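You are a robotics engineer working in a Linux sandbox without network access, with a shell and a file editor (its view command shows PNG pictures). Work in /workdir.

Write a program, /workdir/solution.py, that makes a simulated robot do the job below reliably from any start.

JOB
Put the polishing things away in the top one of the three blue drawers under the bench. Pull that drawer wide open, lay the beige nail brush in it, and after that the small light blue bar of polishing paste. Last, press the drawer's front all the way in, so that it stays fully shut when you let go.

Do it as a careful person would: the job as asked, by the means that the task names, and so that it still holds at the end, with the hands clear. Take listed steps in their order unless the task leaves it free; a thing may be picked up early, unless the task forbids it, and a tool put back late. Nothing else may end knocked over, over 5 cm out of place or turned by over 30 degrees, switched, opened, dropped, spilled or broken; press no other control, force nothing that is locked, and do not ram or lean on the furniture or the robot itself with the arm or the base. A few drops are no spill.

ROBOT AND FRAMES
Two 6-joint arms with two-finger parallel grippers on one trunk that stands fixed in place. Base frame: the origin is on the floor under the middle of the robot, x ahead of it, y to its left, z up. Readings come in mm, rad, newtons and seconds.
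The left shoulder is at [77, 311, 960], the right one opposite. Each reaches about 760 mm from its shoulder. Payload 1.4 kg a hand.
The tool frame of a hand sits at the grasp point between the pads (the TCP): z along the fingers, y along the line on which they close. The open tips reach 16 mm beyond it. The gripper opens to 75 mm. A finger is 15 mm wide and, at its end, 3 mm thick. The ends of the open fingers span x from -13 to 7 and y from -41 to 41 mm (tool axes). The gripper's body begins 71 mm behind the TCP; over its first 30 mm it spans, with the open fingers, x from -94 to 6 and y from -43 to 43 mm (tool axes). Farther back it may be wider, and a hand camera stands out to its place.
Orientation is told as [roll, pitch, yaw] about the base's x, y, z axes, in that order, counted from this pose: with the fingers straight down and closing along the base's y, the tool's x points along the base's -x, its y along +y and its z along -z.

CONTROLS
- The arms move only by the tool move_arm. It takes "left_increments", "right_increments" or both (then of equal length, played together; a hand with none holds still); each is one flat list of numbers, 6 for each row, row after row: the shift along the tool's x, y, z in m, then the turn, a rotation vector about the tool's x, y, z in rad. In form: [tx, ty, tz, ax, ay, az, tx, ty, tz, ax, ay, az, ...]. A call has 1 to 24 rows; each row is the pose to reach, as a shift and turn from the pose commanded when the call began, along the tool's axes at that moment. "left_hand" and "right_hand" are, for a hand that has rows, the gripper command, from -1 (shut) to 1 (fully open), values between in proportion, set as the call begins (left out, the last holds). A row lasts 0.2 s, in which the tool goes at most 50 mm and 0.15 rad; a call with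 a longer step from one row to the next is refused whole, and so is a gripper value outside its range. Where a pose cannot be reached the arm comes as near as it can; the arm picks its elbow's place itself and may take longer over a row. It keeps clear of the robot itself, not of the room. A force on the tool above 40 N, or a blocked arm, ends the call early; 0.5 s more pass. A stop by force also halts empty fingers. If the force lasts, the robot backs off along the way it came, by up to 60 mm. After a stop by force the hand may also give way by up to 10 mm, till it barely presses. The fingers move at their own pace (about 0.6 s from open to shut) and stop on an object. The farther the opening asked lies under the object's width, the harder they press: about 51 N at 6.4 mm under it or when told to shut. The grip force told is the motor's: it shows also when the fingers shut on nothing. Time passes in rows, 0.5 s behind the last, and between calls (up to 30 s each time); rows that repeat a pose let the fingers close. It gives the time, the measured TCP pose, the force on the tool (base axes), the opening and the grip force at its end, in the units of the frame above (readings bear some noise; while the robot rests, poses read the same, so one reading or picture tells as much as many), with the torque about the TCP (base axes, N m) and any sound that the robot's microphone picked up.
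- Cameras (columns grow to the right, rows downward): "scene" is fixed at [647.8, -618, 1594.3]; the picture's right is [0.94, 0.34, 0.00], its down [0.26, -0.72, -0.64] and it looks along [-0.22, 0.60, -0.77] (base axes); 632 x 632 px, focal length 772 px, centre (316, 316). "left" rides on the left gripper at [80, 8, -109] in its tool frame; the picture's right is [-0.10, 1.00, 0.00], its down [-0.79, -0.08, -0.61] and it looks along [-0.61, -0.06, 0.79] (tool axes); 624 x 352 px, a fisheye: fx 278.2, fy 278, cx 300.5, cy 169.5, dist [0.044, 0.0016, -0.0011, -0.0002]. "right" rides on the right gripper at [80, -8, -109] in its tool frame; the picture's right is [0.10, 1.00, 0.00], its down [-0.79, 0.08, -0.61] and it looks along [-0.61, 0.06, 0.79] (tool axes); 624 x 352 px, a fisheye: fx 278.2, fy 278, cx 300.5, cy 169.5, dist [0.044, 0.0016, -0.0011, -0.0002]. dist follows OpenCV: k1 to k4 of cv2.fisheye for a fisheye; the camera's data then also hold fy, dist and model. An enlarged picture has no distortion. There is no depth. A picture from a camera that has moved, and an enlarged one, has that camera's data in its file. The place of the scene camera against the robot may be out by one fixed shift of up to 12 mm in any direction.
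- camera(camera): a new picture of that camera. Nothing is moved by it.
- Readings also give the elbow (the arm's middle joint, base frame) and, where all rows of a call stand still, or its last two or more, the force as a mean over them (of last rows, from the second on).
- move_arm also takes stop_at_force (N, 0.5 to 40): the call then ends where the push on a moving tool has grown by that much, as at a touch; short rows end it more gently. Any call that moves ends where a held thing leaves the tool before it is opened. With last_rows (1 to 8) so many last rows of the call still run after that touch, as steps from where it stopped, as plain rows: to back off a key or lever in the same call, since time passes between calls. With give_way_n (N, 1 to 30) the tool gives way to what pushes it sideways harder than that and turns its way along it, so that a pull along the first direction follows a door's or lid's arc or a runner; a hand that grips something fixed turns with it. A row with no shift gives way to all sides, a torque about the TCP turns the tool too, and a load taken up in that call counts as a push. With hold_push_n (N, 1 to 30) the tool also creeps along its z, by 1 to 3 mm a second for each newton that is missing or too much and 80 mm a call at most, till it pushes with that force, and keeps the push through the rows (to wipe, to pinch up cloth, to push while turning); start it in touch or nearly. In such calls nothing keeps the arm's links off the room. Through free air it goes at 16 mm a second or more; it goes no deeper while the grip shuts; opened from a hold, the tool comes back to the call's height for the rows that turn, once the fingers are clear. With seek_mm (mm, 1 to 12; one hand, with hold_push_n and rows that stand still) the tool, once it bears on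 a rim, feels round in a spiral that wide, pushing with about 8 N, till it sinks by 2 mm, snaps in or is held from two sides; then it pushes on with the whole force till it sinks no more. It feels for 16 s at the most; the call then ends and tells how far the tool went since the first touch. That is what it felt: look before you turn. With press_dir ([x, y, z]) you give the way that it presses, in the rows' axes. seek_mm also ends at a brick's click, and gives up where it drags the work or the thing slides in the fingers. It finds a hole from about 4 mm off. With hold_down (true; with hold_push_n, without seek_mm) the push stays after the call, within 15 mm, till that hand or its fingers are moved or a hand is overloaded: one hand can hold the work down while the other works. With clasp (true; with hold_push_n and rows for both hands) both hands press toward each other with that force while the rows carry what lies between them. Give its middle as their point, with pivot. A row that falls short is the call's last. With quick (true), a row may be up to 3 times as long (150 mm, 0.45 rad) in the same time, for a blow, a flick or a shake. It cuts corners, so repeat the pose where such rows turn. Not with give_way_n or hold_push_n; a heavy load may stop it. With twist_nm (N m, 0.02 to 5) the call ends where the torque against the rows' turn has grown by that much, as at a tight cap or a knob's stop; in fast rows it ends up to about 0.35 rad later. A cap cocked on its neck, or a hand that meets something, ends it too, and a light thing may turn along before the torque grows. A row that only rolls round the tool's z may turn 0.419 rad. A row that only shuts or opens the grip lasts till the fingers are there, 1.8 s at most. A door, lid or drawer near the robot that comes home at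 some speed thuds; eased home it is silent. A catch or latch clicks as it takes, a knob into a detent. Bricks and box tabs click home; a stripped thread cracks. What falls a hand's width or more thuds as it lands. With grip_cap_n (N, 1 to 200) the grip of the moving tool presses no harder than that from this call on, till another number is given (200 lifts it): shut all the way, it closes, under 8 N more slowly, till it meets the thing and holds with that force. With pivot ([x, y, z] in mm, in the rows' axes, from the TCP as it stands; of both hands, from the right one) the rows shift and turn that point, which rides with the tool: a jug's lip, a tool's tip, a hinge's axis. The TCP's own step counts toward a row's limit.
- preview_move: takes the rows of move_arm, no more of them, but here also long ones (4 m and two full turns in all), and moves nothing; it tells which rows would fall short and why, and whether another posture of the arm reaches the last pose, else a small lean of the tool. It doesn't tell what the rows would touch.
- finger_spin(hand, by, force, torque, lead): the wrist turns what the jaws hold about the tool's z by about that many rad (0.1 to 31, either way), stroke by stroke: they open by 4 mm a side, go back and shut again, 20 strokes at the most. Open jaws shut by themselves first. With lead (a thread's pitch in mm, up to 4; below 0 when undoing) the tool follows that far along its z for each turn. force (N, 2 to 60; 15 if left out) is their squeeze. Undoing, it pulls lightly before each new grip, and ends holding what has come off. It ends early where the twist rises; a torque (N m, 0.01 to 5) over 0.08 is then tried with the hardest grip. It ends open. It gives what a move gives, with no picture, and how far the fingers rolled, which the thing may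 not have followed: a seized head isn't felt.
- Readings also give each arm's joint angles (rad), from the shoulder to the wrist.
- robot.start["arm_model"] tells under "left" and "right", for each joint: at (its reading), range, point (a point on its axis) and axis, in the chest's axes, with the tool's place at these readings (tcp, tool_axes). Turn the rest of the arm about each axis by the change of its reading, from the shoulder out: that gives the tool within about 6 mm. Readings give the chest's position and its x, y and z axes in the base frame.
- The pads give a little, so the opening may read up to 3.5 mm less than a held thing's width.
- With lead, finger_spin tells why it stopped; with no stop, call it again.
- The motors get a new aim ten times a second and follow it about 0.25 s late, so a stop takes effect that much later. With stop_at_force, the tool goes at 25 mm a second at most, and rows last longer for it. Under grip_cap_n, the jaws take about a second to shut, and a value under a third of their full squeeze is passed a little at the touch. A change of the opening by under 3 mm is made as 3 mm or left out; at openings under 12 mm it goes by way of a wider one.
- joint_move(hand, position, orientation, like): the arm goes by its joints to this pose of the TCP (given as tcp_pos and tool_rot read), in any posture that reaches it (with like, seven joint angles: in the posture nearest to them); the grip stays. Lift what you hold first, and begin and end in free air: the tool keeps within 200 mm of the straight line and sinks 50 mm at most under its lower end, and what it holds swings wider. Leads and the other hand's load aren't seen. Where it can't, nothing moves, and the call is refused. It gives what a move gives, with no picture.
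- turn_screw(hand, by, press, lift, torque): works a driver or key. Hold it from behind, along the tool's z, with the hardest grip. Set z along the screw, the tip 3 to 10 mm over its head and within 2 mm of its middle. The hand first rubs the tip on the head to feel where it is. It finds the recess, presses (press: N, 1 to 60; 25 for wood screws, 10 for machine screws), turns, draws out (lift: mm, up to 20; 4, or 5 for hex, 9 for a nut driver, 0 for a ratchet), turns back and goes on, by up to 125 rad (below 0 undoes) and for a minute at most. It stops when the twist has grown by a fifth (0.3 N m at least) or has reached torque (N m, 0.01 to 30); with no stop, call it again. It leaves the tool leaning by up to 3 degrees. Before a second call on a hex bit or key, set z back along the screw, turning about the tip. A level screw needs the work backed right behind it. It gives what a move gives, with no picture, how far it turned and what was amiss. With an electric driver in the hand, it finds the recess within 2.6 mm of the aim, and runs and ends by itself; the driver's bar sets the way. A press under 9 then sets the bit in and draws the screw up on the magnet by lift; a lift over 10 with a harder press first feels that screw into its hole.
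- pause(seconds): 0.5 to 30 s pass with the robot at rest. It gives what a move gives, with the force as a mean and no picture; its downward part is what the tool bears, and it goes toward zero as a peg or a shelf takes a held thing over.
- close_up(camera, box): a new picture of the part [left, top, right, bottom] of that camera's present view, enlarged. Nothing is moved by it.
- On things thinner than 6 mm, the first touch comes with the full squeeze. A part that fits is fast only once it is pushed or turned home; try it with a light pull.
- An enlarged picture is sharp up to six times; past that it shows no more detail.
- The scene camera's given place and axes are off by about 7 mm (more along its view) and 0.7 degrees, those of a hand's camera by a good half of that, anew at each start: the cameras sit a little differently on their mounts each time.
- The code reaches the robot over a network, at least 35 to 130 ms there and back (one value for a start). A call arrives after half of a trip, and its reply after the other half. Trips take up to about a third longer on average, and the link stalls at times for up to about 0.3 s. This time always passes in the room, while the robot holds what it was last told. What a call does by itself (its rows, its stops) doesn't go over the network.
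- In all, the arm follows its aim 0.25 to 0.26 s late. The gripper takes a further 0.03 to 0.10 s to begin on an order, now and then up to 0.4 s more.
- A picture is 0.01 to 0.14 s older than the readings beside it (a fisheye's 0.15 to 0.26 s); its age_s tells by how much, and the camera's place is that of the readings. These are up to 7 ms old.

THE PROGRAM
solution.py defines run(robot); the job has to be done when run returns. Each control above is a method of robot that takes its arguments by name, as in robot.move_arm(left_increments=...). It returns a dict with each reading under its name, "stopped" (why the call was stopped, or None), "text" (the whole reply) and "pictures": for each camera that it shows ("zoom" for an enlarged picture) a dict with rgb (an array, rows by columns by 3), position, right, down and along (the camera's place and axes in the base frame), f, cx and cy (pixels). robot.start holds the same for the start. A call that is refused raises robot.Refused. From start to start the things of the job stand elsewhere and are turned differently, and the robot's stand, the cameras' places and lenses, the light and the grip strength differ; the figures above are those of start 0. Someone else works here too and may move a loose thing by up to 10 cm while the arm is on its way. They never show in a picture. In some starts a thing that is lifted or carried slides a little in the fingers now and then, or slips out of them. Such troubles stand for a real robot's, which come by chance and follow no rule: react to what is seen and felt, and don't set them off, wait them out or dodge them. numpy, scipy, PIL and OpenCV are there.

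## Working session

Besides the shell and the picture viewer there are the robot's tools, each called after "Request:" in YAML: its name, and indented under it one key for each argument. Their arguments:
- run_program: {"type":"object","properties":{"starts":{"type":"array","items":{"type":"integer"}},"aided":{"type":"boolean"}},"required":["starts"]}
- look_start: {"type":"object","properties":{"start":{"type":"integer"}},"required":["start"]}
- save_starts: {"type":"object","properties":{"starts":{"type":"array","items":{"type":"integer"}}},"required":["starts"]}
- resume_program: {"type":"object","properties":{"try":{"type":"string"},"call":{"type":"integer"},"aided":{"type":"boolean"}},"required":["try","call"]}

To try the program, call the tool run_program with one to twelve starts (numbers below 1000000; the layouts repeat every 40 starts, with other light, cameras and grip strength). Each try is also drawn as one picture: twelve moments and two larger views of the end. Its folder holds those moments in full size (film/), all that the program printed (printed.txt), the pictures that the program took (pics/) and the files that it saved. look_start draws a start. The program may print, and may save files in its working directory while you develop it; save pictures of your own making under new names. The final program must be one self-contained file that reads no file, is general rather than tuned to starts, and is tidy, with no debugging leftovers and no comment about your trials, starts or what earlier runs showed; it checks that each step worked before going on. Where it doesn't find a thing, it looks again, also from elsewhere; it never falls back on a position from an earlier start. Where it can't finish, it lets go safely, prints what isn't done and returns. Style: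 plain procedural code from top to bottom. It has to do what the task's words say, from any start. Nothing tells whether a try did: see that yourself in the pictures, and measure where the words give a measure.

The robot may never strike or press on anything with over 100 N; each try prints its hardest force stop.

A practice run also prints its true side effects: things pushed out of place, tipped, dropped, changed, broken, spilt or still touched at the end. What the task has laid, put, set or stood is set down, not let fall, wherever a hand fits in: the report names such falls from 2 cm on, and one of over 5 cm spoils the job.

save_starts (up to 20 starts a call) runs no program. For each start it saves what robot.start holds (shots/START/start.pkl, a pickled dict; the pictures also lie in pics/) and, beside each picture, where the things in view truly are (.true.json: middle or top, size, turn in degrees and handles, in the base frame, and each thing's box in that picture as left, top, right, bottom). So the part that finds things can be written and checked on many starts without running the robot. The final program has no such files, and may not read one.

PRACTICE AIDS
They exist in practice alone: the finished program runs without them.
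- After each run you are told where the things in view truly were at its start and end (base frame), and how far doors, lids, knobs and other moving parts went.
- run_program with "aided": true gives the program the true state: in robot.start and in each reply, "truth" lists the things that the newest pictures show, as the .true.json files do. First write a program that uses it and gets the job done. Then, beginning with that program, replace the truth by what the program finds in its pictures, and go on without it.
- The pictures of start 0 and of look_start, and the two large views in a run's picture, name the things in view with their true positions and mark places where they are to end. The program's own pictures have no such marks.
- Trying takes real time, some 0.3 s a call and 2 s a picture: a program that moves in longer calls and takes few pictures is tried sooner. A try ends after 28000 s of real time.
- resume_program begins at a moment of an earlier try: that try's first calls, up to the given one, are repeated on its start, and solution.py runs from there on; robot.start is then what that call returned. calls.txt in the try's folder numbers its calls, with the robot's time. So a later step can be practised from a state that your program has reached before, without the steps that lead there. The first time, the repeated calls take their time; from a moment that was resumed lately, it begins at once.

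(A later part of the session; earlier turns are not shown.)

Request:
run_program:
  starts: [2,3,15,17,9,42]
  aided: true

```text
start 2: the program ran to its end; ended at 72 s after 46 calls; force stops 0; side effects: none; picture: runs/005_start2/film.png
truly, at the start (base frame, mm): top drawer middle [826.0, -65.0, 612.0], slid to 0.0 (shut 0.0, open 320.0); nail brush middle [685.0, 54.0, 797.0], turned 83.0 degrees; polishing paste bar middle [665.0, 157.0, 789.0], turned -94.0 degrees
truly, at the end (base frame, mm): top drawer middle [826.0, -65.0, 612.0], slid to 0.0 (shut 0.0, open 320.0); nail brush middle [685.0, 54.0, 797.0], turned 83.0 degrees; polishing paste bar middle [665.0, 157.0, 789.0], turned -94.0 degrees; sponge middle [955.0, -50.0, 796.0]
truly, parts that move: top drawer slides from 0 (shut) to 320 (open) mm: 0 at the start, 0 to 0 on the way, 0 at the end; middle drawer slides from 0 (shut) to 320 (open) mm: 0 at the start, 0 to 0 on the way, 0 at the end; kitchen scale tare button slides from 0 (shut) to 2 (open) mm: -0 at the start, -0 to -0 on the way, -0 at the end
left [-46.4  64.9  64.8  15.2  20.1 -19.7] [-1.7  1.4  3.6] [-0.1  0.2  0.4] [-6.9, 8.4, 3.5]
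left [-17.2  50.4  84.4  25.  -14.   29.8] [-3.5  1.9 -7.2] [0.5 1.1 0.3] [-2.8, 0.6, -1.8]
left [-45.5  85.5  67.7 -29.4  48.3  59.8] [0.3 0.5 3.6] [-0.4  0.4 -0.1] [-5.1, 5.4, 5.7]
left [-25.4   6.  127.1  18.5  -7.9  66.5] [-0.6  2.  -4.7] [0.3 0.6 0.3] [3.2, -2.5, -2.1]
left [-48.1  30.4 127.7 -16.1  13.4 -94. ] [-0.9  3.2  1.5] [ 0.2  0.2 -0.4] [0.0, 1.7, 2.4]
left [-48.7  43.3 111.9 -18.3  23.5 -93. ] [-0.5  2.   3.9] [-0.3  0.2  0. ] [-2.3, 3.2, 1.3]
left [-15.1  46.6 152.1 -62.5 -32.4 -30. ] [ 2.8 -0.2  2.5] [-0.1 -0.6  0.6] [0.9, -1.6, -0.7]
left [-32.4  93.3  93.4 -83.5 -13.1  45.2] [3.1 2.6 5.9] [-0.4 -0.3  0.9] [-3.2, 2.0, 6.3]
left [-41.9  21.3 136.4 -28.5  14.5  62.9] [ 0.9  0.2 -4.9] [-0.4  0.3  0. ] [3.6, -1.3, -3.9]
left [ -9.4  56.1  61.9  54.7 -31.3  22.6] [-0.6  0.4  4.1] [ 0.3 -0.9 -0. ] [-11.9, 0.6, 1.0]
left [-33.7  36.6 140.7 -46.3   5.  -87.1] [2.1 0.2 3.9] [-0.2 -0.2 -0.1] [2.4, 0.1, 0.1]
right [ 40.2  64.2 109.5 -42.8 -22.5 -33.8] [ 0.8 -2.7  6. ] [ 0.1 -0.1 -0.8] [-1.0, -1.1, 3.0]
right [ 43.1  56.1  60.   64.2 -38.1 -37.2] [-0.3 -1.5  2.1] [0.7 0.1 0.1] [-6.4, -8.8, 0.3]
right [-24.1  31.  126.1  35.6  65.6  -6.1] [1.4 0.1 0.3] [-0.5 -0.4 -0. ] [-0.1, 1.1, 1.7]
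right [12.7 38.5 84.  45.4  6.3 34. ] [ 0.3 -0.8  2.5] [ 0.4 -0.4  0.4] [-7.9, -2.6, -0.5]
right [-16.2  55.2 133.1 -34.7  55.4  -9.5] [-1.2  0.   3.3] [-0.3  0.3 -0.2] [-1.0, 1.0, 3.9]
right [ 46.1  49.  109.2  -0.8 -46.9  -1. ] [1.3 0.6 2. ] [ 0.5 -0.2  0.3] [-2.5, -4.8, 2.7]
right [ 29.2  49.9 108.7 -11.6 -17.8  68.1] [2.8 1.6 6.1] [-0.2 -0.7  0.5] [0.6, 0.9, 1.9]
right [ 28.2   9.9 135.4   5.2   9.4  37.7] [ 1.4  1.2 -0.6] [-0.2  0.  -0.2] [4.1, 3.2, -2.2]
right [ 47.8  25.8 132.6  -2.1 -51.3 -48.7] [0.3 0.6 1.8] [ 1.1 -0.1 -0.5] [0.3, 1.1, 1.1]
right [ 17.7  49.1 107.8 -12.1  -3.9 -69.6] [ 0.7 -0.7  6.2] [ 0.1 -0.4 -0.3] [-6.0, -1.4, 3.9]
right [17.2 51.9 71.9 41.6 -1.1 54.6] [-2.   1.  -3.3] [-0.7  0.4  0.8] [-1.8, -0.3, -1.9]

start 3: the program ran to its end; ended at 80 s after 46 calls; force stops 0; side effects: none; picture: runs/005_start3/film.png
truly, at the start (base frame, mm): top drawer middle [771.0, 114.0, 612.0], slid to 0.0 (shut 0.0, open 320.0); nail brush middle [583.0, 86.0, 797.0], turned -91.0 degrees; polishing paste bar middle [478.0, 296.0, 789.0], turned 67.0 degrees; tall snuffing thimble middle [735.0, 297.0, 797.0], turned -45.0 degrees
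truly, at the end (base frame, mm): top drawer middle [771.0, 114.0, 612.0], slid to 0.0 (shut 0.0, open 320.0); nail brush middle [583.0, 86.0, 797.0], turned -91.0 degrees; polishing paste bar middle [478.0, 296.0, 789.0], turned 67.0 degrees; torch head middle [361.0, 746.0, 917.0], turned -65.0 degrees; alcohol torch middle [361.0, 746.0, 844.0], turned -65.0 degrees
truly, parts that move: top drawer slides from 0 (shut) to 320 (open) mm: 0 at the start, 0 to 0 on the way, 0 at the end; middle drawer slides from 0 (shut) to 320 (open) mm: 0 at the start, 0 to 0 on the way, 0 at the end
left [-51.5  50.1  64.6  65.6  19.9 -68.7] [-0.1 -2.   3.4] [-0.6  0.1 -0.2] [-6.3, 10.2, -0.3]
left [-53.7  37.5 102.3   9.5  42.9 -23. ] [-0.2 -1.  -6.1] [0.2 0.9 0. ] [3.1, -4.1, -0.4]
left [-44.6  42.4  99.9  -2.2  18.9 -18.2] [-3.3  1.6 -1.1] [0.5 0.2 0.1] [-5.6, 5.5, 1.8]
left [-47.3  63.8  51.5  43.   33.2 -26.4] [1.9 0.5 3. ] [-0.3  0.1 -0.4] [-8.8, 11.7, 1.5]
left [-50.4  78.1  91.  -26.8  46.6  14.4] [ 1.8 -4.   4. ] [-0.8 -0.1  0.1] [-2.0, 4.0, 5.1]
left [-47.2  26.5 101.7  20.6  28.5   4.5] [-1.4 -0.2 -6.8] [ 1.   0.3 -0.5] [-0.1, -0.3, -3.1]
left [ -30.1   47.5  146.1  -83.2   -1.6 -102.1] [1.3 0.1 1.7] [ 0.2 -0.  -0.1] [0.9, 1.4, 4.5]
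left [-56.3  44.2  94.7  21.3  31.4 -19.8] [ 1.  -0.4  1.8] [-0.7 -0.1  0.3] [-4.0, 8.2, 2.3]
left [ -36.5   41.3   91.4   19.9   -6.8 -102.5] [-1.9 -1.1 -7.5] [ 0.9  0.4 -0.5] [1.7, -2.0, -1.0]
left [-54.1  94.8  47.5 -19.   64.3  39.7] [ 3.5 -0.   3.2] [-0.5 -0.   0.1] [-5.3, 5.9, 6.8]
left [ -32.6   11.1  161.5  -58.2    1.3 -103.6] [ 0.  -0.4 -1.7] [ 0.9  0.5 -0.4] [1.9, -3.4, -3.0]
right [ 38.6  51.6 105.1  -9.6 -30.1  25.4] [-2.  -1.6  3.3] [ 0.5  0.2 -0.4] [-4.4, -4.8, 3.9]
right [-16.2  74.7 105.5 -63.5  63.2 -73. ] [-0.4 -1.7  3.8] [-0.1 -0.4 -0.4] [-4.0, 2.5, 5.0]
right [ 59.4  71.5  82.7   5.7 -50.6  95.1] [ -3.8  -7.9 -10.1] [-1.   1.1  0.5] [0.4, -1.4, -2.4]
right [  9.6  64.6  89.5 -24.6  34.2 -92.8] [-4.6 -1.7 -8.9] [-0.3  1.2 -0.3] [-3.4, -0.1, -0.6]
right [ 34.3  40.8  81.5  34.  -10.1  -3.1] [-0.3 -1.  -3.2] [-0.   0.4  0.4] [5.7, 3.0, 0.0]
right [ 10.2  11.3 160.7 -47.9  12.  -84. ] [ 0.2 -1.4  1.3] [ 0.2 -0.2 -0.2] [0.6, 1.7, 3.3]
right [12.7 37.4 89.3 32.5 34.6 31.9] [-4.2 -0.2  0.2] [-0.7 -0.4  0.4] [-4.8, 0.2, -0.4]
right [10.6 42.3 92.5 32.2 30.1 40.5] [-0.2  4.6  6.1] [ 0.5 -0.8  0.8] [0.6, 1.1, 1.9]
right [ 17.5  27.5  99.7  27.8   6.8 -78.1] [-0.6  0.5 -5.1] [-0.1  1.  -0. ] [5.7, 2.8, -0.4]
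right [ 23.6  47.6  76.5  41.   -5.  -61.7] [0.5 0.2 4.8] [ 0.3 -0.4  0.3] [-6.2, -2.7, 0.8]
right [ 14.3  32.1 149.6 -56.4  33.2  61.4] [ 1.5 -1.8  2.6] [-0.  -0.5  0.1] [1.4, -1.6, 3.3]

start 15: the program ran to its end; ended at 71 s after 47 calls; force stops 0; side effects: none; picture: runs/005_start15/film.png
truly, at the start (base frame, mm): top drawer middle [776.0, -65.0, 612.0], slid to 0.0 (shut 0.0, open 320.0); nail brush middle [671.0, -57.0, 797.0], turned 22.0 degrees; polishing paste bar middle [723.0, 89.0, 789.0], turned 15.0 degrees
truly, at the end (base frame, mm): top drawer middle [776.0, -65.0, 612.0], slid to 0.0 (shut 0.0, open 320.0); nail brush middle [671.0, -57.0, 797.0], turned 22.0 degrees; polishing paste bar middle [723.0, 89.0, 789.0], turned 15.0 degrees
truly, parts that move: top drawer slides from 0 (shut) to 320 (open) mm: 0 at the start, 0 to 0 on the way, 0 at the end; middle drawer slides from 0 (shut) to 320 (open) mm: 0 at the start, 0 to 0 on the way, 0 at the end; kitchen scale tare button slides from 0 (shut) to 2 (open) mm: -0 at the start, -0 to -0 on the way, -0 at the end
left [-58.3  35.4 111.5   6.5  20.2  -3.4] [ 2.  -3.3  6.2] [-1.   0.   0.6] [-0.8, 3.1, 2.0]
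left [-34.8  56.   61.2  52.4   0.2 -66.6] [-0.2 -1.8  4.4] [-0.2 -0.7 -0.7] [-9.1, 6.1, 0.8]
left [ -5.1  62.9 131.  -66.2 -45.5 -79.6] [ 2.5 -1.6  1.6] [ 0.5 -0.8  0.2] [1.6, -0.4, 2.2]
left [-57.2  82.9  72.  -15.2  47.1  46.6] [ 0.2 -0.9  3.8] [-0.5  0.4 -0.1] [-2.4, 6.8, 4.8]
left [-29.   60.6 130.9 -66.  -19.8 -74.5] [ 1.8 -2.4  4.2] [ 0.1 -0.7 -0.1] [1.3, -2.1, -0.3]
left [-51.4  70.5  78.4   4.8  41.9  31. ] [-0.   0.3  3.1] [-0.6  0.4  0.5] [0.6, -0.6, -0.2]
left [-22.1   6.7 129.5  24.3 -19.8 -13.1] [ 2.6 -3.1 -0.7] [ 0.3 -0.3 -0.3] [4.8, -3.2, -0.9]
left [-36.5  38.7 129.2 -25.4   3.2 -43. ] [-0.9  0.6  3.6] [-0.3  0.1 -0.3] [-2.1, 3.4, 1.3]
left [ -39.6   45.1   77.4   44.9    3.5 -104.2] [2.3 2.7 4.5] [ 0.  -0.6  0.2] [-5.4, 4.7, -0.9]
left [-38.3  51.1  57.2  61.1  11.4 -60.1] [-1.9 -1.4  3.2] [-0.6  0.   0.2] [2.1, -2.4, 0.6]
left [ -6.6  51.1  80.9  49.2 -42.7 -17.8] [-1.  -1.3  3. ] [ 0.3 -0.2  0.2] [0.9, -0.3, 0.6]
right [ 56.9  51.6  65.5  67.5 -46.3   5.8] [-1.2 -1.1  0.7] [ 0.4  0.2 -0.5] [-3.9, -10.2, 0.2]
right [ 22.6  42.7 118.9 -16.6   6.6 -64.7] [-0.9 -0.3  3.4] [-0.   0.  -0.5] [-2.7, -0.1, 2.1]
right [ 42.1  46.2  87.2  38.4 -34.3 -45.1] [-0.8 -0.8  2.9] [0.1 0.2 0.2] [-5.1, -6.4, 1.4]
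right [ 37.4  54.9  86.1  17.6 -11.1  15.1] [2.8 2.  7.2] [ 0.1 -0.7  0.4] [3.8, 3.4, -0.1]
right [ 46.1  66.5  42.3  75.8 -23.8  -7.6] [-0.1 -0.8  2.7] [ 0.9 -0.2 -0.6] [3.5, 4.7, 0.3]
right [ 34.   88.4  95.9 -78.  -16.9 -62.9] [1.1 2.6 4.3] [ 0.3  0.2 -0.3] [-1.9, -1.0, 5.2]
right [ 46.8  82.1  89.6 -38.4 -56.  -55.4] [-2.2 -3.8 -8.3] [-0.5  1.   0.2] [0.0, -2.1, -2.9]
right [ 45.6  42.5 137.9 -44.8 -27.4 -42.2] [-0.9  0.2 -4.7] [-0.6  0.1  0.2] [1.0, 1.9, -4.3]
right [ 30.8  47.6  86.5  24.8 -12.5  51.5] [-0.7  0.5  3.8] [-0.2 -0.5  0.4] [-6.3, -3.7, 1.1]
right [ 65.2  85.7  54.   66.3 -57.9  65.2] [-0.6  0.8  3.1] [ 0.6  0.4 -0.3] [-1.2, -9.3, 5.9]
right [-11.1  69.5 107.8  -6.6  65.7   9.8] [ 1.8 -0.8  3.7] [-0.7 -0.1 -0.4] [-2.4, 1.9, 4.2]

start 17: the program ran to its end; ended at 65 s after 46 calls; force stops 0; side effects: none; picture: runs/005_start17/film.png
truly, at the start (base frame, mm): top drawer middle [701.0, 184.0, 612.0], slid to 0.0 (shut 0.0, open 320.0); nail brush middle [626.0, 161.0, 797.0], turned 153.0 degrees; polishing paste bar middle [557.0, 274.0, 789.0], turned 84.0 degrees; tall snuffing thimble middle [665.0, 368.0, 797.0], turned -45.0 degrees; hot rim plate middle [639.0, 450.0, 789.0], turned -42.0 degrees
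truly, at the end (base frame, mm): top drawer middle [701.0, 184.0, 612.0], slid to 0.0 (shut 0.0, open 320.0); nail brush middle [626.0, 161.0, 797.0], turned 153.0 degrees; polishing paste bar middle [557.0, 274.0, 789.0], turned 84.0 degrees; middle drawer middle [691.0, 175.0, 430.0], slid to 0.0 (shut 0.0, open 320.0); torch head middle [290.0, 816.0, 917.0], turned -65.0 degrees; sponge middle [781.0, 286.0, 796.0]; alcohol torch middle [290.0, 816.0, 844.0], turned -65.0 degrees; tall snuffing thimble middle [665.0, 368.0, 797.0], turned -45.0 degrees
truly, parts that move: top drawer slides from 0 (shut) to 320 (open) mm: 0 at the start, 0 to 0 on the way, 0 at the end; middle drawer slides from 0 (shut) to 320 (open) mm: 0 at the start, 0 to 0 on the way, 0 at the end
left [-39.   21.4 109.5  44.3  25.4   1.8] [ 0.8 -1.1  3.4] [-0.9 -0.2  0.5] [-0.3, 0.4, 1.2]
left [-36.9   1.6 133.4   7.   12.2 -88.6] [ 0.3 -0.1 -2.7] [ 0.5  0.5 -0.2] [3.6, 0.2, 1.4]
left [-70.6  25.8  94.6  57.3  39.4 -76.5] [0.8 1.4 1. ] [-0.6  0.4  0.2] [-0.9, 5.9, -1.8]
left [-37.7  35.7  78.1  60.2   9.6   2. ] [-0.6  0.5  2.1] [-0.4 -0.8 -0.1] [-2.0, 1.9, 0.3]
left [-32.2  13.9 128.5  19.2  16.8 -18.6] [ 0.  -1.5 -4.4] [ 0.   0.5 -0.9] [5.6, -3.7, -1.9]
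left [-46.2  44.7  83.7  38.   23.4 -23.3] [0.6 1.3 3.8] [-0.6 -0.1 -0.2] [-6.1, 8.1, 1.1]
left [ -45.3   23.6  105.4   24.    25.1 -106.1] [-0.3  1.2 -4.7] [ 0.7  0.6 -0.3] [3.0, -1.3, -1.2]
left [ -43.8   67.9   58.7   50.5   42.2 -102.4] [-1.3 -2.7  5.6] [-0.8 -0.1 -0.2] [-7.8, 7.9, 2.6]
left [-63.2   9.3 117.8  35.6  21.2 -63.6] [ 1.8  1.4 -2.2] [ 0.4 -0.2  0.7] [1.2, -1.3, 0.6]
left [-57.7  58.2  98.8   3.3  49.4 -51.9] [0.7 1.7 1.9] [-0.1  0.3 -0.1] [-0.6, 0.6, 0.4]
left [-31.3  61.1  44.7  74.8   3.7 -66.1] [ 0.1 -0.1  4.1] [-0.  -0.6 -0.6] [-9.7, 5.9, 0.1]
right [ 32.9  20.5 117.3  20.2  12.1 -11.1] [-0.7 -1.9  2.3] [-0.1 -0.  -0.5] [-6.1, -3.0, 0.3]
right [ 39.5  81.8 110.7 -78.4 -18.6 -44.3] [-0.4  0.8  1.7] [0.1 0.5 0.2] [-1.5, -1.4, 4.6]
right [ 10.4  57.  104.5 -17.4  58.6  47.8] [0.3 1.3 2.5] [-0.6 -0.6 -0.1] [-5.9, -1.0, 4.7]
right [26.  54.  85.8 12.8 29.2 57. ] [-2.5  0.2  0.8] [0.2 0.3 0.3] [-7.2, -3.5, 2.0]
right [ -4.4  21.8 133.   -9.1  24.1 -99.4] [-1.7  0.8 -3.7] [-0.3  0.7 -0.3] [5.4, 0.2, -3.4]
right [ 27.6  66.3 113.3 -55.8  11.8 -51.4] [-0.7  1.2  4.7] [-0.1 -0.1  0.5] [-3.7, -1.9, 6.3]
right [ 58.7  76.2  86.9 -34.2 -56.9 -15.1] [0.1 2.  2.5] [0.5 0.1 0.3] [-2.9, -5.5, 4.2]
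right [ 16.7  48.7 127.7 -56.4  27.9 -72.2] [-4.2 -1.1 -7.8] [-0.1  0.7 -0.3] [-2.5, 0.2, -2.4]
right [ -7.6  68.3  98.4  10.8  50.9 -71. ] [ 1.7 -2.4  4. ] [-0.5 -0.3  0. ] [-2.0, 0.1, 0.7]
right [ 12.1  74.8  50.4  51.1  55.  -37.2] [ 2.6 -1.3  1. ] [-0.3 -0.7 -0.1] [-2.7, -0.5, 0.4]
right [ 32.4  78.2  94.2 -46.9  29.  -94.7] [-0.7 -0.5  2.6] [ 0.1  0.6 -0.3] [-1.4, -1.6, 2.9]

start 9: the program ran to its end; ended at 77 s after 46 calls; force stops 0; side effects: none; picture: runs/005_start9/film.png
truly, at the start (base frame, mm): top drawer middle [776.0, -115.0, 612.0], slid to 0.0 (shut 0.0, open 320.0); nail brush middle [718.0, -81.0, 797.0], turned 168.0 degrees; polishing paste bar middle [670.0, 133.0, 789.0], turned 162.0 degrees
truly, at the end (base frame, mm): top drawer middle [776.0, -115.0, 612.0], slid to 0.0 (shut 0.0, open 320.0); nail brush middle [718.0, -81.0, 797.0], turned 168.0 degrees; polishing paste bar middle [670.0, 133.0, 789.0], turned 162.0 degrees
truly, parts that move: top drawer slides from 0 (shut) to 320 (open) mm: 0 at the start, 0 to 0 on the way, 0 at the end; middle drawer slides from 0 (shut) to 320 (open) mm: 0 at the start, 0 to 0 on the way, 0 at the end
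left [-46.2  46.1 103.4  -2.8   4.7 -70.1] [-1.1  2.4  2.7] [0.5 0.3 0. ] [-4.5, 4.2, 3.2]
left [-48.6  37.8 132.  -47.6  11.  -56.6] [-0.9  1.3 -5.7] [0.7 0.7 0.1] [1.5, -2.3, -0.9]
left [-26.9  29.3 109.7   0.   -6.8  -2.8] [-2.7  0.  -3.6] [0.  0.1 0.4] [-2.1, 0.3, -3.1]
left [-25.8  38.6 114.1 -12.1 -37.7 -58.5] [3.3 1.  3.6] [ 0.4 -0.9  0.2] [-2.3, 1.0, 1.7]
left [-16.5  17.8 152.  -44.1 -28.6 -53.6] [-3.   1.  -2.7] [ 0.1  0.8 -0.4] [3.1, -1.0, 0.3]
left [-12.3  51.8 131.1 -64.8 -43.4  68.1] [0.9 0.2 4. ] [ 0.  -0.4  0.2] [-3.3, 0.3, 0.1]
left [-44.5  57.  127.5 -64.   -2.5 -58.8] [ 2.7 -0.7  4.9] [-0.5 -0.6 -0.2] [-0.9, 2.6, 1.8]
left [-47.7  30.4 126.1 -18.4   5.4  28. ] [-1.1  1.8 -7. ] [0.2 0.7 0.4] [1.8, -1.3, -4.3]
left [ -52.3   52.6   98.4  -12.5   18.9 -103.1] [1.4 0.8 4. ] [-0.5 -0.4 -0.3] [-1.9, 2.9, 2.7]
left [ -9.3  40.8  92.1  28.8 -43.3   7.6] [-1.2  0.5  2.2] [ 0.6 -0.4  0.4] [-8.5, -0.8, 0.4]
left [-55.6  84.2  52.6   2.4  51.   29.3] [ 0.9 -1.4  4.4] [-0.8 -0.1 -0. ] [-5.4, 10.1, 4.7]
right [ -0.7  76.  116.8 -62.1  34.5  54.9] [ 0.9 -1.5  4.2] [-0.3 -0.1 -0.3] [-0.7, -0.6, 3.3]
right [ 32.3  36.6  90.9  47.  -15.7  26.1] [ 1.2 -0.8  3.5] [ 0.5 -0.2 -0.6] [-4.3, -3.7, 0.9]
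right [ 42.7  39.1 115.7  -6.5 -40.9 -39.7] [2.1 1.6 4.2] [ 0.9 -0.1  0. ] [-0.1, 0.0, 2.9]
right [ 34.1  52.  100.1  -1.9 -14.9  17.1] [-0.9  0.1  3.1] [-0.5 -0.2  0.3] [-5.1, -3.4, 2.7]
right [-21.4  58.3  76.6  61.5  54.9 -12.5] [-0.8  0.   2.4] [-0.7 -0.2  0.3] [-6.4, 4.6, 1.8]
right [-11.5  75.4 136.9 -80.3  59.2  11.7] [ 1.8 -0.5  2.3] [-0.2 -0.9  0.2] [0.2, -2.7, 4.0]
right [ -6.9  39.9 100.9  35.6  36.5  54.9] [ 1.8 -0.3  5.4] [ 0.2 -1.   0.1] [-0.6, -1.1, 1.9]
right [ 41.3  54.9 104.1 -16.  -33.9 -25.6] [0.9 1.9 5.3] [ 0.6 -0.  -0.3] [0.2, -1.9, 3.2]
right [ 38.5  21.5 138.9 -24.1 -15.6  96. ] [ 0.2 -2.1 -4. ] [-0.9  0.8 -0.1] [4.7, 2.3, -3.5]
right [ 48.3  78.4  48.4  63.3 -41.2  12.6] [0.3 1.5 1.7] [ 0.9  0.  -0.3] [-5.9, -8.4, 2.5]
right [ 25.9  24.7 131.2  -2.  -22.9 -22. ] [-0.6 -1.2 -2.3] [-0.5  0.3 -0.3] [5.1, 4.2, -3.1]

start 42: the program ran to its end; ended at 78 s after 48 calls; force stops 0; side effects: none; picture: runs/005_start42/film.png
truly, at the start (base frame, mm): top drawer middle [826.0, -65.0, 612.0], slid to 0.0 (shut 0.0, open 320.0); nail brush middle [685.0, 54.0, 797.0], turned 83.0 degrees; polishing paste bar middle [665.0, 157.0, 789.0], turned -94.0 degrees
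truly, at the end (base frame, mm): top drawer middle [826.0, -65.0, 612.0], slid to 0.0 (shut 0.0, open 320.0); nail brush middle [685.0, 54.0, 797.0], turned 83.0 degrees; polishing paste bar middle [665.0, 157.0, 789.0], turned -94.0 degrees
truly, parts that move: top drawer slides from 0 (shut) to 320 (open) mm: 0 at the start, 0 to 0 on the way, 0 at the end; middle drawer slides from 0 (shut) to 320 (open) mm: 0 at the start, 0 to 0 on the way, 0 at the end; kitchen scale tare button slides from 0 (shut) to 2 (open) mm: -0 at the start, -0 to -0 on the way, -0 at the end
left [-47.5  81.   96.6 -55.3  30.2 -71.5] [-1.  -0.1  3.4] [ 0.2  0.4 -0.3] [-0.6, 3.1, 4.0]
left [ -30.9   57.1  123.3  -65.5    0.1 -105.8] [-3.   0.9 -7.9] [ 1.2  0.6 -0.1] [2.8, -2.2, -6.3]
left [-59.2   4.8 144.8  -6.9  40.6  35.2] [ 1.1 -0.5 -1.7] [-0.2  0.6 -0.1] [2.9, -4.5, -1.9]
left [-59.   85.6  65.6  -6.8  59.6 -86.3] [ 2.3 -2.8  4.2] [-0.8 -0.  -0.1] [-3.1, 8.0, 5.4]
left [ -6.1  89.4 104.1 -80.4 -36.6  68.1] [ 4.7 -2.3  4.1] [-0.2 -0.1  0.2] [2.0, -0.4, 2.1]
left [-22.4  86.5  97.4 -76.4  -9.5   9.7] [-4.   2.7 -7.1] [ 0.2  0.5 -0.1] [0.6, 1.9, -2.0]
left [-42.7  75.8  97.7 -48.6  24.  -49.3] [-4.9  5.2 -8. ] [ 0.5  0.8 -0.3] [0.6, 0.4, -2.5]
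left [-35.7  73.4  92.4 -47.6  17.3 -92.3] [-5.   3.3 -9.9] [ 1.   0.3 -0.2] [-1.9, 1.0, -1.1]
left [ -4.3  39.1  90.   50.  -43.4  24.6] [-0.8 -1.9 -2.6] [-0.3  0.7  0. ] [-0.3, -0.2, -1.2]
left [-27.8  21.3 142.4 -39.1  -7.5  41.6] [ 2.5 -1.   5. ] [-0.7 -0.2 -0.1] [1.9, 0.4, 2.8]
left [-27.8  33.1 125.5 -29.8  12.6  79.2] [-2.4 -1.3  2.3] [-0.5 -0.  -0.1] [-4.6, 3.3, 4.0]
right [ 46.7  67.3  73.   13.2 -48.1 -12.9] [-1.4 -2.9  2. ] [ 0.5  0.3 -0.2] [-5.6, -6.7, 4.6]
right [ 45.9  74.9  53.9  48.4 -41.8 105.6] [-0.5  0.7 -1.3] [-0.4  0.1  0.3] [5.9, 8.7, -3.5]
right [ 16.3  25.6 155.4 -42.9  -6.3  -9.4] [-3.1  0.  -3.4] [ 0.   0.6 -0.3] [2.6, 1.2, -2.6]
right [ 34.5  23.9 103.5  28.6 -21.5 -62.3] [-1.3 -1.5  0.7] [ 0.8 -0.1 -0.3] [-4.7, -4.2, -0.5]
right [ 47.   17.7 143.6 -15.9 -44.9 -53.7] [1.2 2.5 2.6] [ 0.6 -0.   0.1] [-0.6, 0.3, 2.1]
right [  9.2  82.3 115.2 -83.1  13.8  92.6] [-0.8  0.1  1.2] [-0.3  0.3  0.4] [-0.2, -0.6, 3.1]
right [ 36.8  48.8 139.7 -68.3 -22.6  59.8] [-1.  -0.2 -1.3] [0.4 0.1 0.2] [1.9, -0.1, -3.3]
right [ 41.6  27.3 116.1   9.  -21.4 -30. ] [-1.9 -0.9 -4.4] [ 0.6  0.3 -0.3] [-0.5, -0.9, -1.1]
right [ 3.7 53.3 57.9 51.9 25.3 26.5] [-0.6  0.6  4.2] [-0.5 -0.7  0.5] [3.7, 0.7, 1.5]
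right [ 13.8  13.9 139.5 -17.6  13.1  86.1] [ 1.2 -0.5 -2.6] [-0.3  0.3  0.3] [3.9, -1.0, -4.6]
right [  8.6  54.2 139.1 -62.1  28.7  83.7] [-1.9  0.8  2.2] [-0.   0.4 -0.4] [-1.6, 1.7, 4.1]
```

```bash
cd /workdir; ls; ls dev dev/parts runs; wc -l dev/parts/*
```

```text
dev
pics
runs
shots
solution.py
start0
summ.py
dev:
cal.pkl
e1.py
e2.py
e3.py
feas.py
fit0.py
fit1.py
fit2.py
g1.py
g2.py
g3.py
g4.py
k.py
kin.py
kin0.py
lib0.py
logwrap.py
parts
t1.py
t2.py
vis.py

dev/parts:
a_head.py
b_kin.py
c_clear.py
d_motion.py
e_vision.py

runs:
002_start4
003_start1
005_start15
005_start17
005_start2
005_start3
005_start42
005_start9
   99 dev/parts/a_head.py
   44 dev/parts/b_kin.py
   64 dev/parts/c_clear.py
  118 dev/parts/d_motion.py
  226 dev/parts/e_vision.py
  551 total
```

```bash
cd /workdir; cat dev/parts/a_head.py dev/parts/b_kin.py dev/parts/c_clear.py
```

```text
"""Put the nail brush and the bar of polishing paste away in the top drawer.

Lengths are in mm and angles in rad. A pose is a pair (position, 3 x 3 axes).
The bench frame has its origin on the floor under the shut top handle, with
x into the bench, y to the left along its edge and z up.
"""
import cv2
import numpy as np
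from scipy.ndimage import map_coordinates
from scipy.spatial.transform import Rotation

UP = np.array([0.0, 0.0, 1.0])
FINGERS_DOWN = np.diag([-1.0, 1.0, -1.0])
HANDS = ("left", "right")
SIDE = {"left": 1.0, "right": -1.0}

# The arms. Joints: swing, shoulder, elbow, wrist pitch, wrist yaw, wrist roll.
ARM_ROOT = {"left": np.array([60.0, 300.0, 960.0]), "right": np.array([60.0, -300.0, 960.0])}
SHOULDER, UPPER_ARM, WRIST_LINK, TOOL_LENGTH, TOOL_OFFSET = 20.0, 264.0, 74.0, 166.3, 44.0
FOREARM, FOREARM_BEND = np.hypot(245.0, 60.0), np.arctan2(60.0, 245.0)
JOINT_LOW = np.array([-2.4, -1.4, 0.0, -1.5, -1.5, -2.02])
JOINT_HIGH = np.array([2.4, 2.03, 2.95, 1.5, 1.5, 2.02])
FULL_OPENING = 75.0

# The furniture, in the bench frame.
BENCH_TOP, BENCH_UNDERSIDE, BENCH_EDGE, BENCH_END = 780.0, 749.0, -13.0, -250.0
FRONT_FACE, FRONT_BACK, FRONT_HALF, FRONT_TOP, FRONT_SEAM, FRONT_FOOT = 33.0, 51.0, 202.0, 697.0, 570.0, 83.0
HANDLE_HEIGHTS, HANDLE_HALF, HANDLE_RADIUS = (648.0, 512.0, 306.0), 61.0, 5.0
DRAWER_FLOOR, DRAWER_RIM, DRAWER_HALF, DRAWER_BACK, DRAWER_TRAVEL = 579.0, 677.0, 177.0, 373.0, 320.0

# The things: length, width and height.
BRUSH, PASTE = "nail brush", "bar of polishing paste"
SIZE = {BRUSH: (95.0, 36.0, 34.0), PASTE: (70.0, 25.0, 18.0)}


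class Trouble(Exception):
    """A step that could not be done."""


# ---------------------------------------------------------------- geometry

def unit(v):
    v = np.asarray(v, float)
    return v / (np.linalg.norm(v, axis=-1, keepdims=True) + 1e-12)


def turn(rotvec):
    return Rotation.from_rotvec(rotvec).as_matrix()


def turn_between(a, b):
    """The rotation vector, in base axes, that takes axes a to axes b."""
    return Rotation.from_matrix(b @ np.swapaxes(a, -1, -2)).as_rotvec()


def level(yaw):
    """The horizontal direction with this yaw."""
    yaw = np.asarray(yaw, float)
    return np.stack([np.cos(yaw), np.sin(yaw), 0 * yaw], -1)


def tool_axes(yaw, lean, roll=0.0):
    """Fingers leaning from straight down toward yaw, then rolled about that horizontal direction."""
    angles = np.stack(np.broadcast_arrays(yaw, roll, -np.asarray(lean)), -1)
    return Rotation.from_euler("ZXY", angles).as_matrix() @ FINGERS_DOWN


def grid(*ranges):
    """Every combination of the ranges, as flat arrays."""
    return [a.ravel() for a in np.meshgrid(*ranges, indexing="ij")]


def straight(a, b, step=8.0):
    """Closely spaced poses from pose a to pose b, both included."""
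    w = turn_between(a[1], b[1])
    count = int(max(np.linalg.norm(b[0] - a[0]), 300 * np.linalg.norm(w)) / step) + 2
    t = np.linspace(0, 1, count)[:, None]
    return a[0] + t * (b[0] - a[0]), turn(t * w) @ a[1]


def to_bench(job, points):
    origin, axes = job["bench"]
    return (np.asarray(points, float) - origin) @ axes


def from_bench(job, points):
    origin, axes = job["bench"]
    return origin + np.asarray(points, float) @ axes.T


def solve(residuals, x, spread, noise):
    """Fit x so that the residuals vanish; outliers count little, and x is drawn to 0 within its spread."""
    for _ in range(8):
        r = residuals(x)
        slope = np.stack([residuals(x + 1e-4 * s) - r for s in np.diag(spread)], 1) / 1e-4
        weighted = slope.T / (noise ** 2 + r ** 2) / 3
        x = x - spread * np.linalg.solve(weighted @ slope + np.eye(len(x)), weighted @ r + x / spread)
    return x


# -------------------------------------------------------------- kinematics

def arm_points(hand, q):
    """The tool's pose and the arm's joints for joint angles q (or for many of them)."""
    swing, shoulder, elbow, pitch, yaw, roll = np.moveaxis(np.asarray(q), -1, 0)[..., None]
    out = level(swing[..., 0])

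    def ahead(angle):
        return out * np.sin(angle) + UP * np.cos(angle)

    total = shoulder + elbow + pitch
    at_shoulder = ARM_ROOT[hand] + SHOULDER * out
    at_elbow = at_shoulder + UPPER_ARM * ahead(shoulder)
    at_pitch = at_elbow + FOREARM * ahead(shoulder + elbow - FOREARM_BEND)
    at_wrist = at_pitch + WRIST_LINK * ahead(total)
    inward = ahead(total + np.pi / 2)
    z = ahead(total) * np.cos(yaw) + np.cross(UP, out) * np.sin(yaw)
    x = inward * np.cos(roll) + np.cross(z, inward) * np.sin(roll)
    pose = at_wrist + TOOL_LENGTH * z + TOOL_OFFSET * x, np.stack([x, np.cross(z, x), z], -1)
    forearm_start = at_pitch - 245.0 * ahead(shoulder + elbow)
    return pose, (at_shoulder, at_elbow, forearm_start, at_pitch, at_wrist, at_wrist - 62.0 * inward)


def joint_angles(hand, pose):
    """Joint angles for a pose (or many), and the reach to spare, which is negative where it can't be taken."""
    x, z = pose[1][..., 0], pose[1][..., 2]
    wrist = pose[0] - TOOL_LENGTH * z - TOOL_OFFSET * x - ARM_ROOT[hand]
    swing = np.arctan2(wrist[..., 1], wrist[..., 0])
    out = level(swing)
    total = (np.arctan2((z * out).sum(-1), z[..., 2]) + 0.5) % (2 * np.pi) - 0.5
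    far = np.hypot(wrist[..., 0], wrist[..., 1]) - SHOULDER - WRIST_LINK * np.sin(total)
    high = wrist[..., 2] - WRIST_LINK * np.cos(total)
    span = np.hypot(far, high)
    bend = np.arccos(np.clip((span ** 2 - UPPER_ARM ** 2 - FOREARM ** 2) / (2 * UPPER_ARM * FOREARM), -1, 1))
    shoulder = np.arctan2(far, high) - np.arctan2(FOREARM * np.sin(bend), UPPER_ARM + FOREARM * np.cos(bend))
    elbow = bend + FOREARM_BEND
    yaw = np.arcsin(np.clip((z * np.cross(UP, out)).sum(-1), -1, 1))
    inward = out * np.cos(total)[..., None] - UP * np.sin(total)[..., None]
    roll = np.arctan2((np.cross(inward, x) * z).sum(-1), (inward * x).sum(-1))
    q = np.stack([swing, shoulder, elbow, total - shoulder - elbow, yaw, roll], -1)
    in_range = 150 * np.minimum(q - JOINT_LOW, JOINT_HIGH - q).min(-1)
    return q, np.minimum(UPPER_ARM + FOREARM - span, in_range)


# --------------------------------------------------------------- clearance

def robot_balls(hand, pose, q, opening):
    """Balls that cover the hand and the arm: centres and radii. The first four are the fingertips."""
    w = opening / 2
    fingers = [(-3, w + 2, 10, 6), (-6, w + 3, -4, 9), (-9, w + 7, -22, 12), (-28, w + 3, -14, 8),
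               (-7, w + 11, -46, 14), (-48, w + 6, -38, 13), (-85, w + 4, -50, 11)]
    balls = [(x, s * y, z, r) for x, y, z, r in fingers for s in (-1, 1)]
    balls += [(x, y, -82, 16) for x in (-9, -44, -79) for y in (-29, 29)]
    balls += [(-44, 0, -120, 32), (-44, 0, -160, 33), (87, 8 * SIDE[hand], -118, 18)]
    balls += [(x, 5 * SIDE[hand], -118, 9) for x in (10, 35, 60)]
    balls = np.array(balls, float)
    centres = pose[0][..., None, :] + balls[:, :3] @ np.swapaxes(pose[1], -1, -2)
    shoulder, elbow, forearm, pitch, wrist, motor = arm_points(hand, q)[1]
    links = [motor, pitch, (pitch + wrist) / 2, elbow, (shoulder + elbow) / 2]
    links += [forearm + t * (pitch - forearm) for t in (0.1, 0.4, 0.7)]
    return (np.concatenate([centres, np.stack(links, -2)], -2),
            np.r_[balls[:, 3], 40, 42, 40, 45, 34, 36, 36, 36])


def furniture_boxes(out):
    """The furniture as boxes in the bench frame, with the top drawer so far out."""
    boxes = [((BENCH_EDGE, BENCH_END, BENCH_UNDERSIDE), (700, 1200, BENCH_TOP)),
             ((FRONT_FACE, BENCH_END, 0), (700, 1200, FRONT_SEAM)),
             ((FRONT_FACE, BENCH_END, FRONT_TOP), (700, 1200, BENCH_UNDERSIDE)),
             ((FRONT_FACE - out, -FRONT_HALF, FRONT_SEAM), (FRONT_BACK - out, FRONT_HALF, FRONT_TOP)),
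             ((-HANDLE_RADIUS, -66, 0), (FRONT_FACE, 66, HANDLE_HEIGHTS[1] + HANDLE_RADIUS)),
             ((320, BENCH_END, BENCH_TOP), (700, 1200, 1300))]
    if out > 20:
        front, back = FRONT_BACK - out, DRAWER_BACK - out
        boxes += [((front, -DRAWER_HALF - 8, FRONT_SEAM), (back, DRAWER_HALF + 8, DRAWER_FLOOR)),
                  ((front, -DRAWER_HALF - 8, FRONT_SEAM), (back, -DRAWER_HALF, DRAWER_RIM)),
                  ((front, DRAWER_HALF, FRONT_SEAM), (back, DRAWER_HALF + 8, DRAWER_RIM))]
    return boxes


def gaps_to_boxes(points, radii, boxes):
    """For each ball, its gap to the nearest box; negative inside one."""
    gaps = np.full(points.shape[:-1], 1e4)
    for low, high in np.asarray(boxes, float):
        outside = np.maximum(low - points, points - high)
        gaps = np.minimum(gaps, np.linalg.norm(np.maximum(outside, 0), axis=-1) + np.minimum(outside.max(-1), 0))
    return gaps - radii


def own_boxes(hand):
    """The robot's table and column and the other arm in its resting place, in the base frame."""
    near, far = sorted(-SIDE[hand] * np.array([250.0, 650.0]))
    return [((-200, -440, 800), (165, 440, 860)), ((-80, -80, 0), (80, 80, 800)), ((-100, near, 860), (330, far, 1400))]


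def clearance(job, hand, pose, opening, out=None, skip=0, boxes=()):
    """The least gap that the arm would leave at a pose (or many); far below zero where it can't be taken.

    The first skip balls are meant to touch something and are left out.
    """
    q, spare = joint_angles(hand, as_read(job, hand, pose))
    centres, radii = robot_balls(hand, pose, q, opening)
    centres, radii = centres[..., skip:, :], radii[skip:]
    room = furniture_boxes(job["out"] if out is None else out) + list(boxes)
    gaps = np.minimum(gaps_to_boxes(to_bench(job, centres), radii, room), gaps_to_boxes(centres, radii, own_boxes(hand)))
    return np.where(spare > 0, gaps.min(-1), spare - 100)
```

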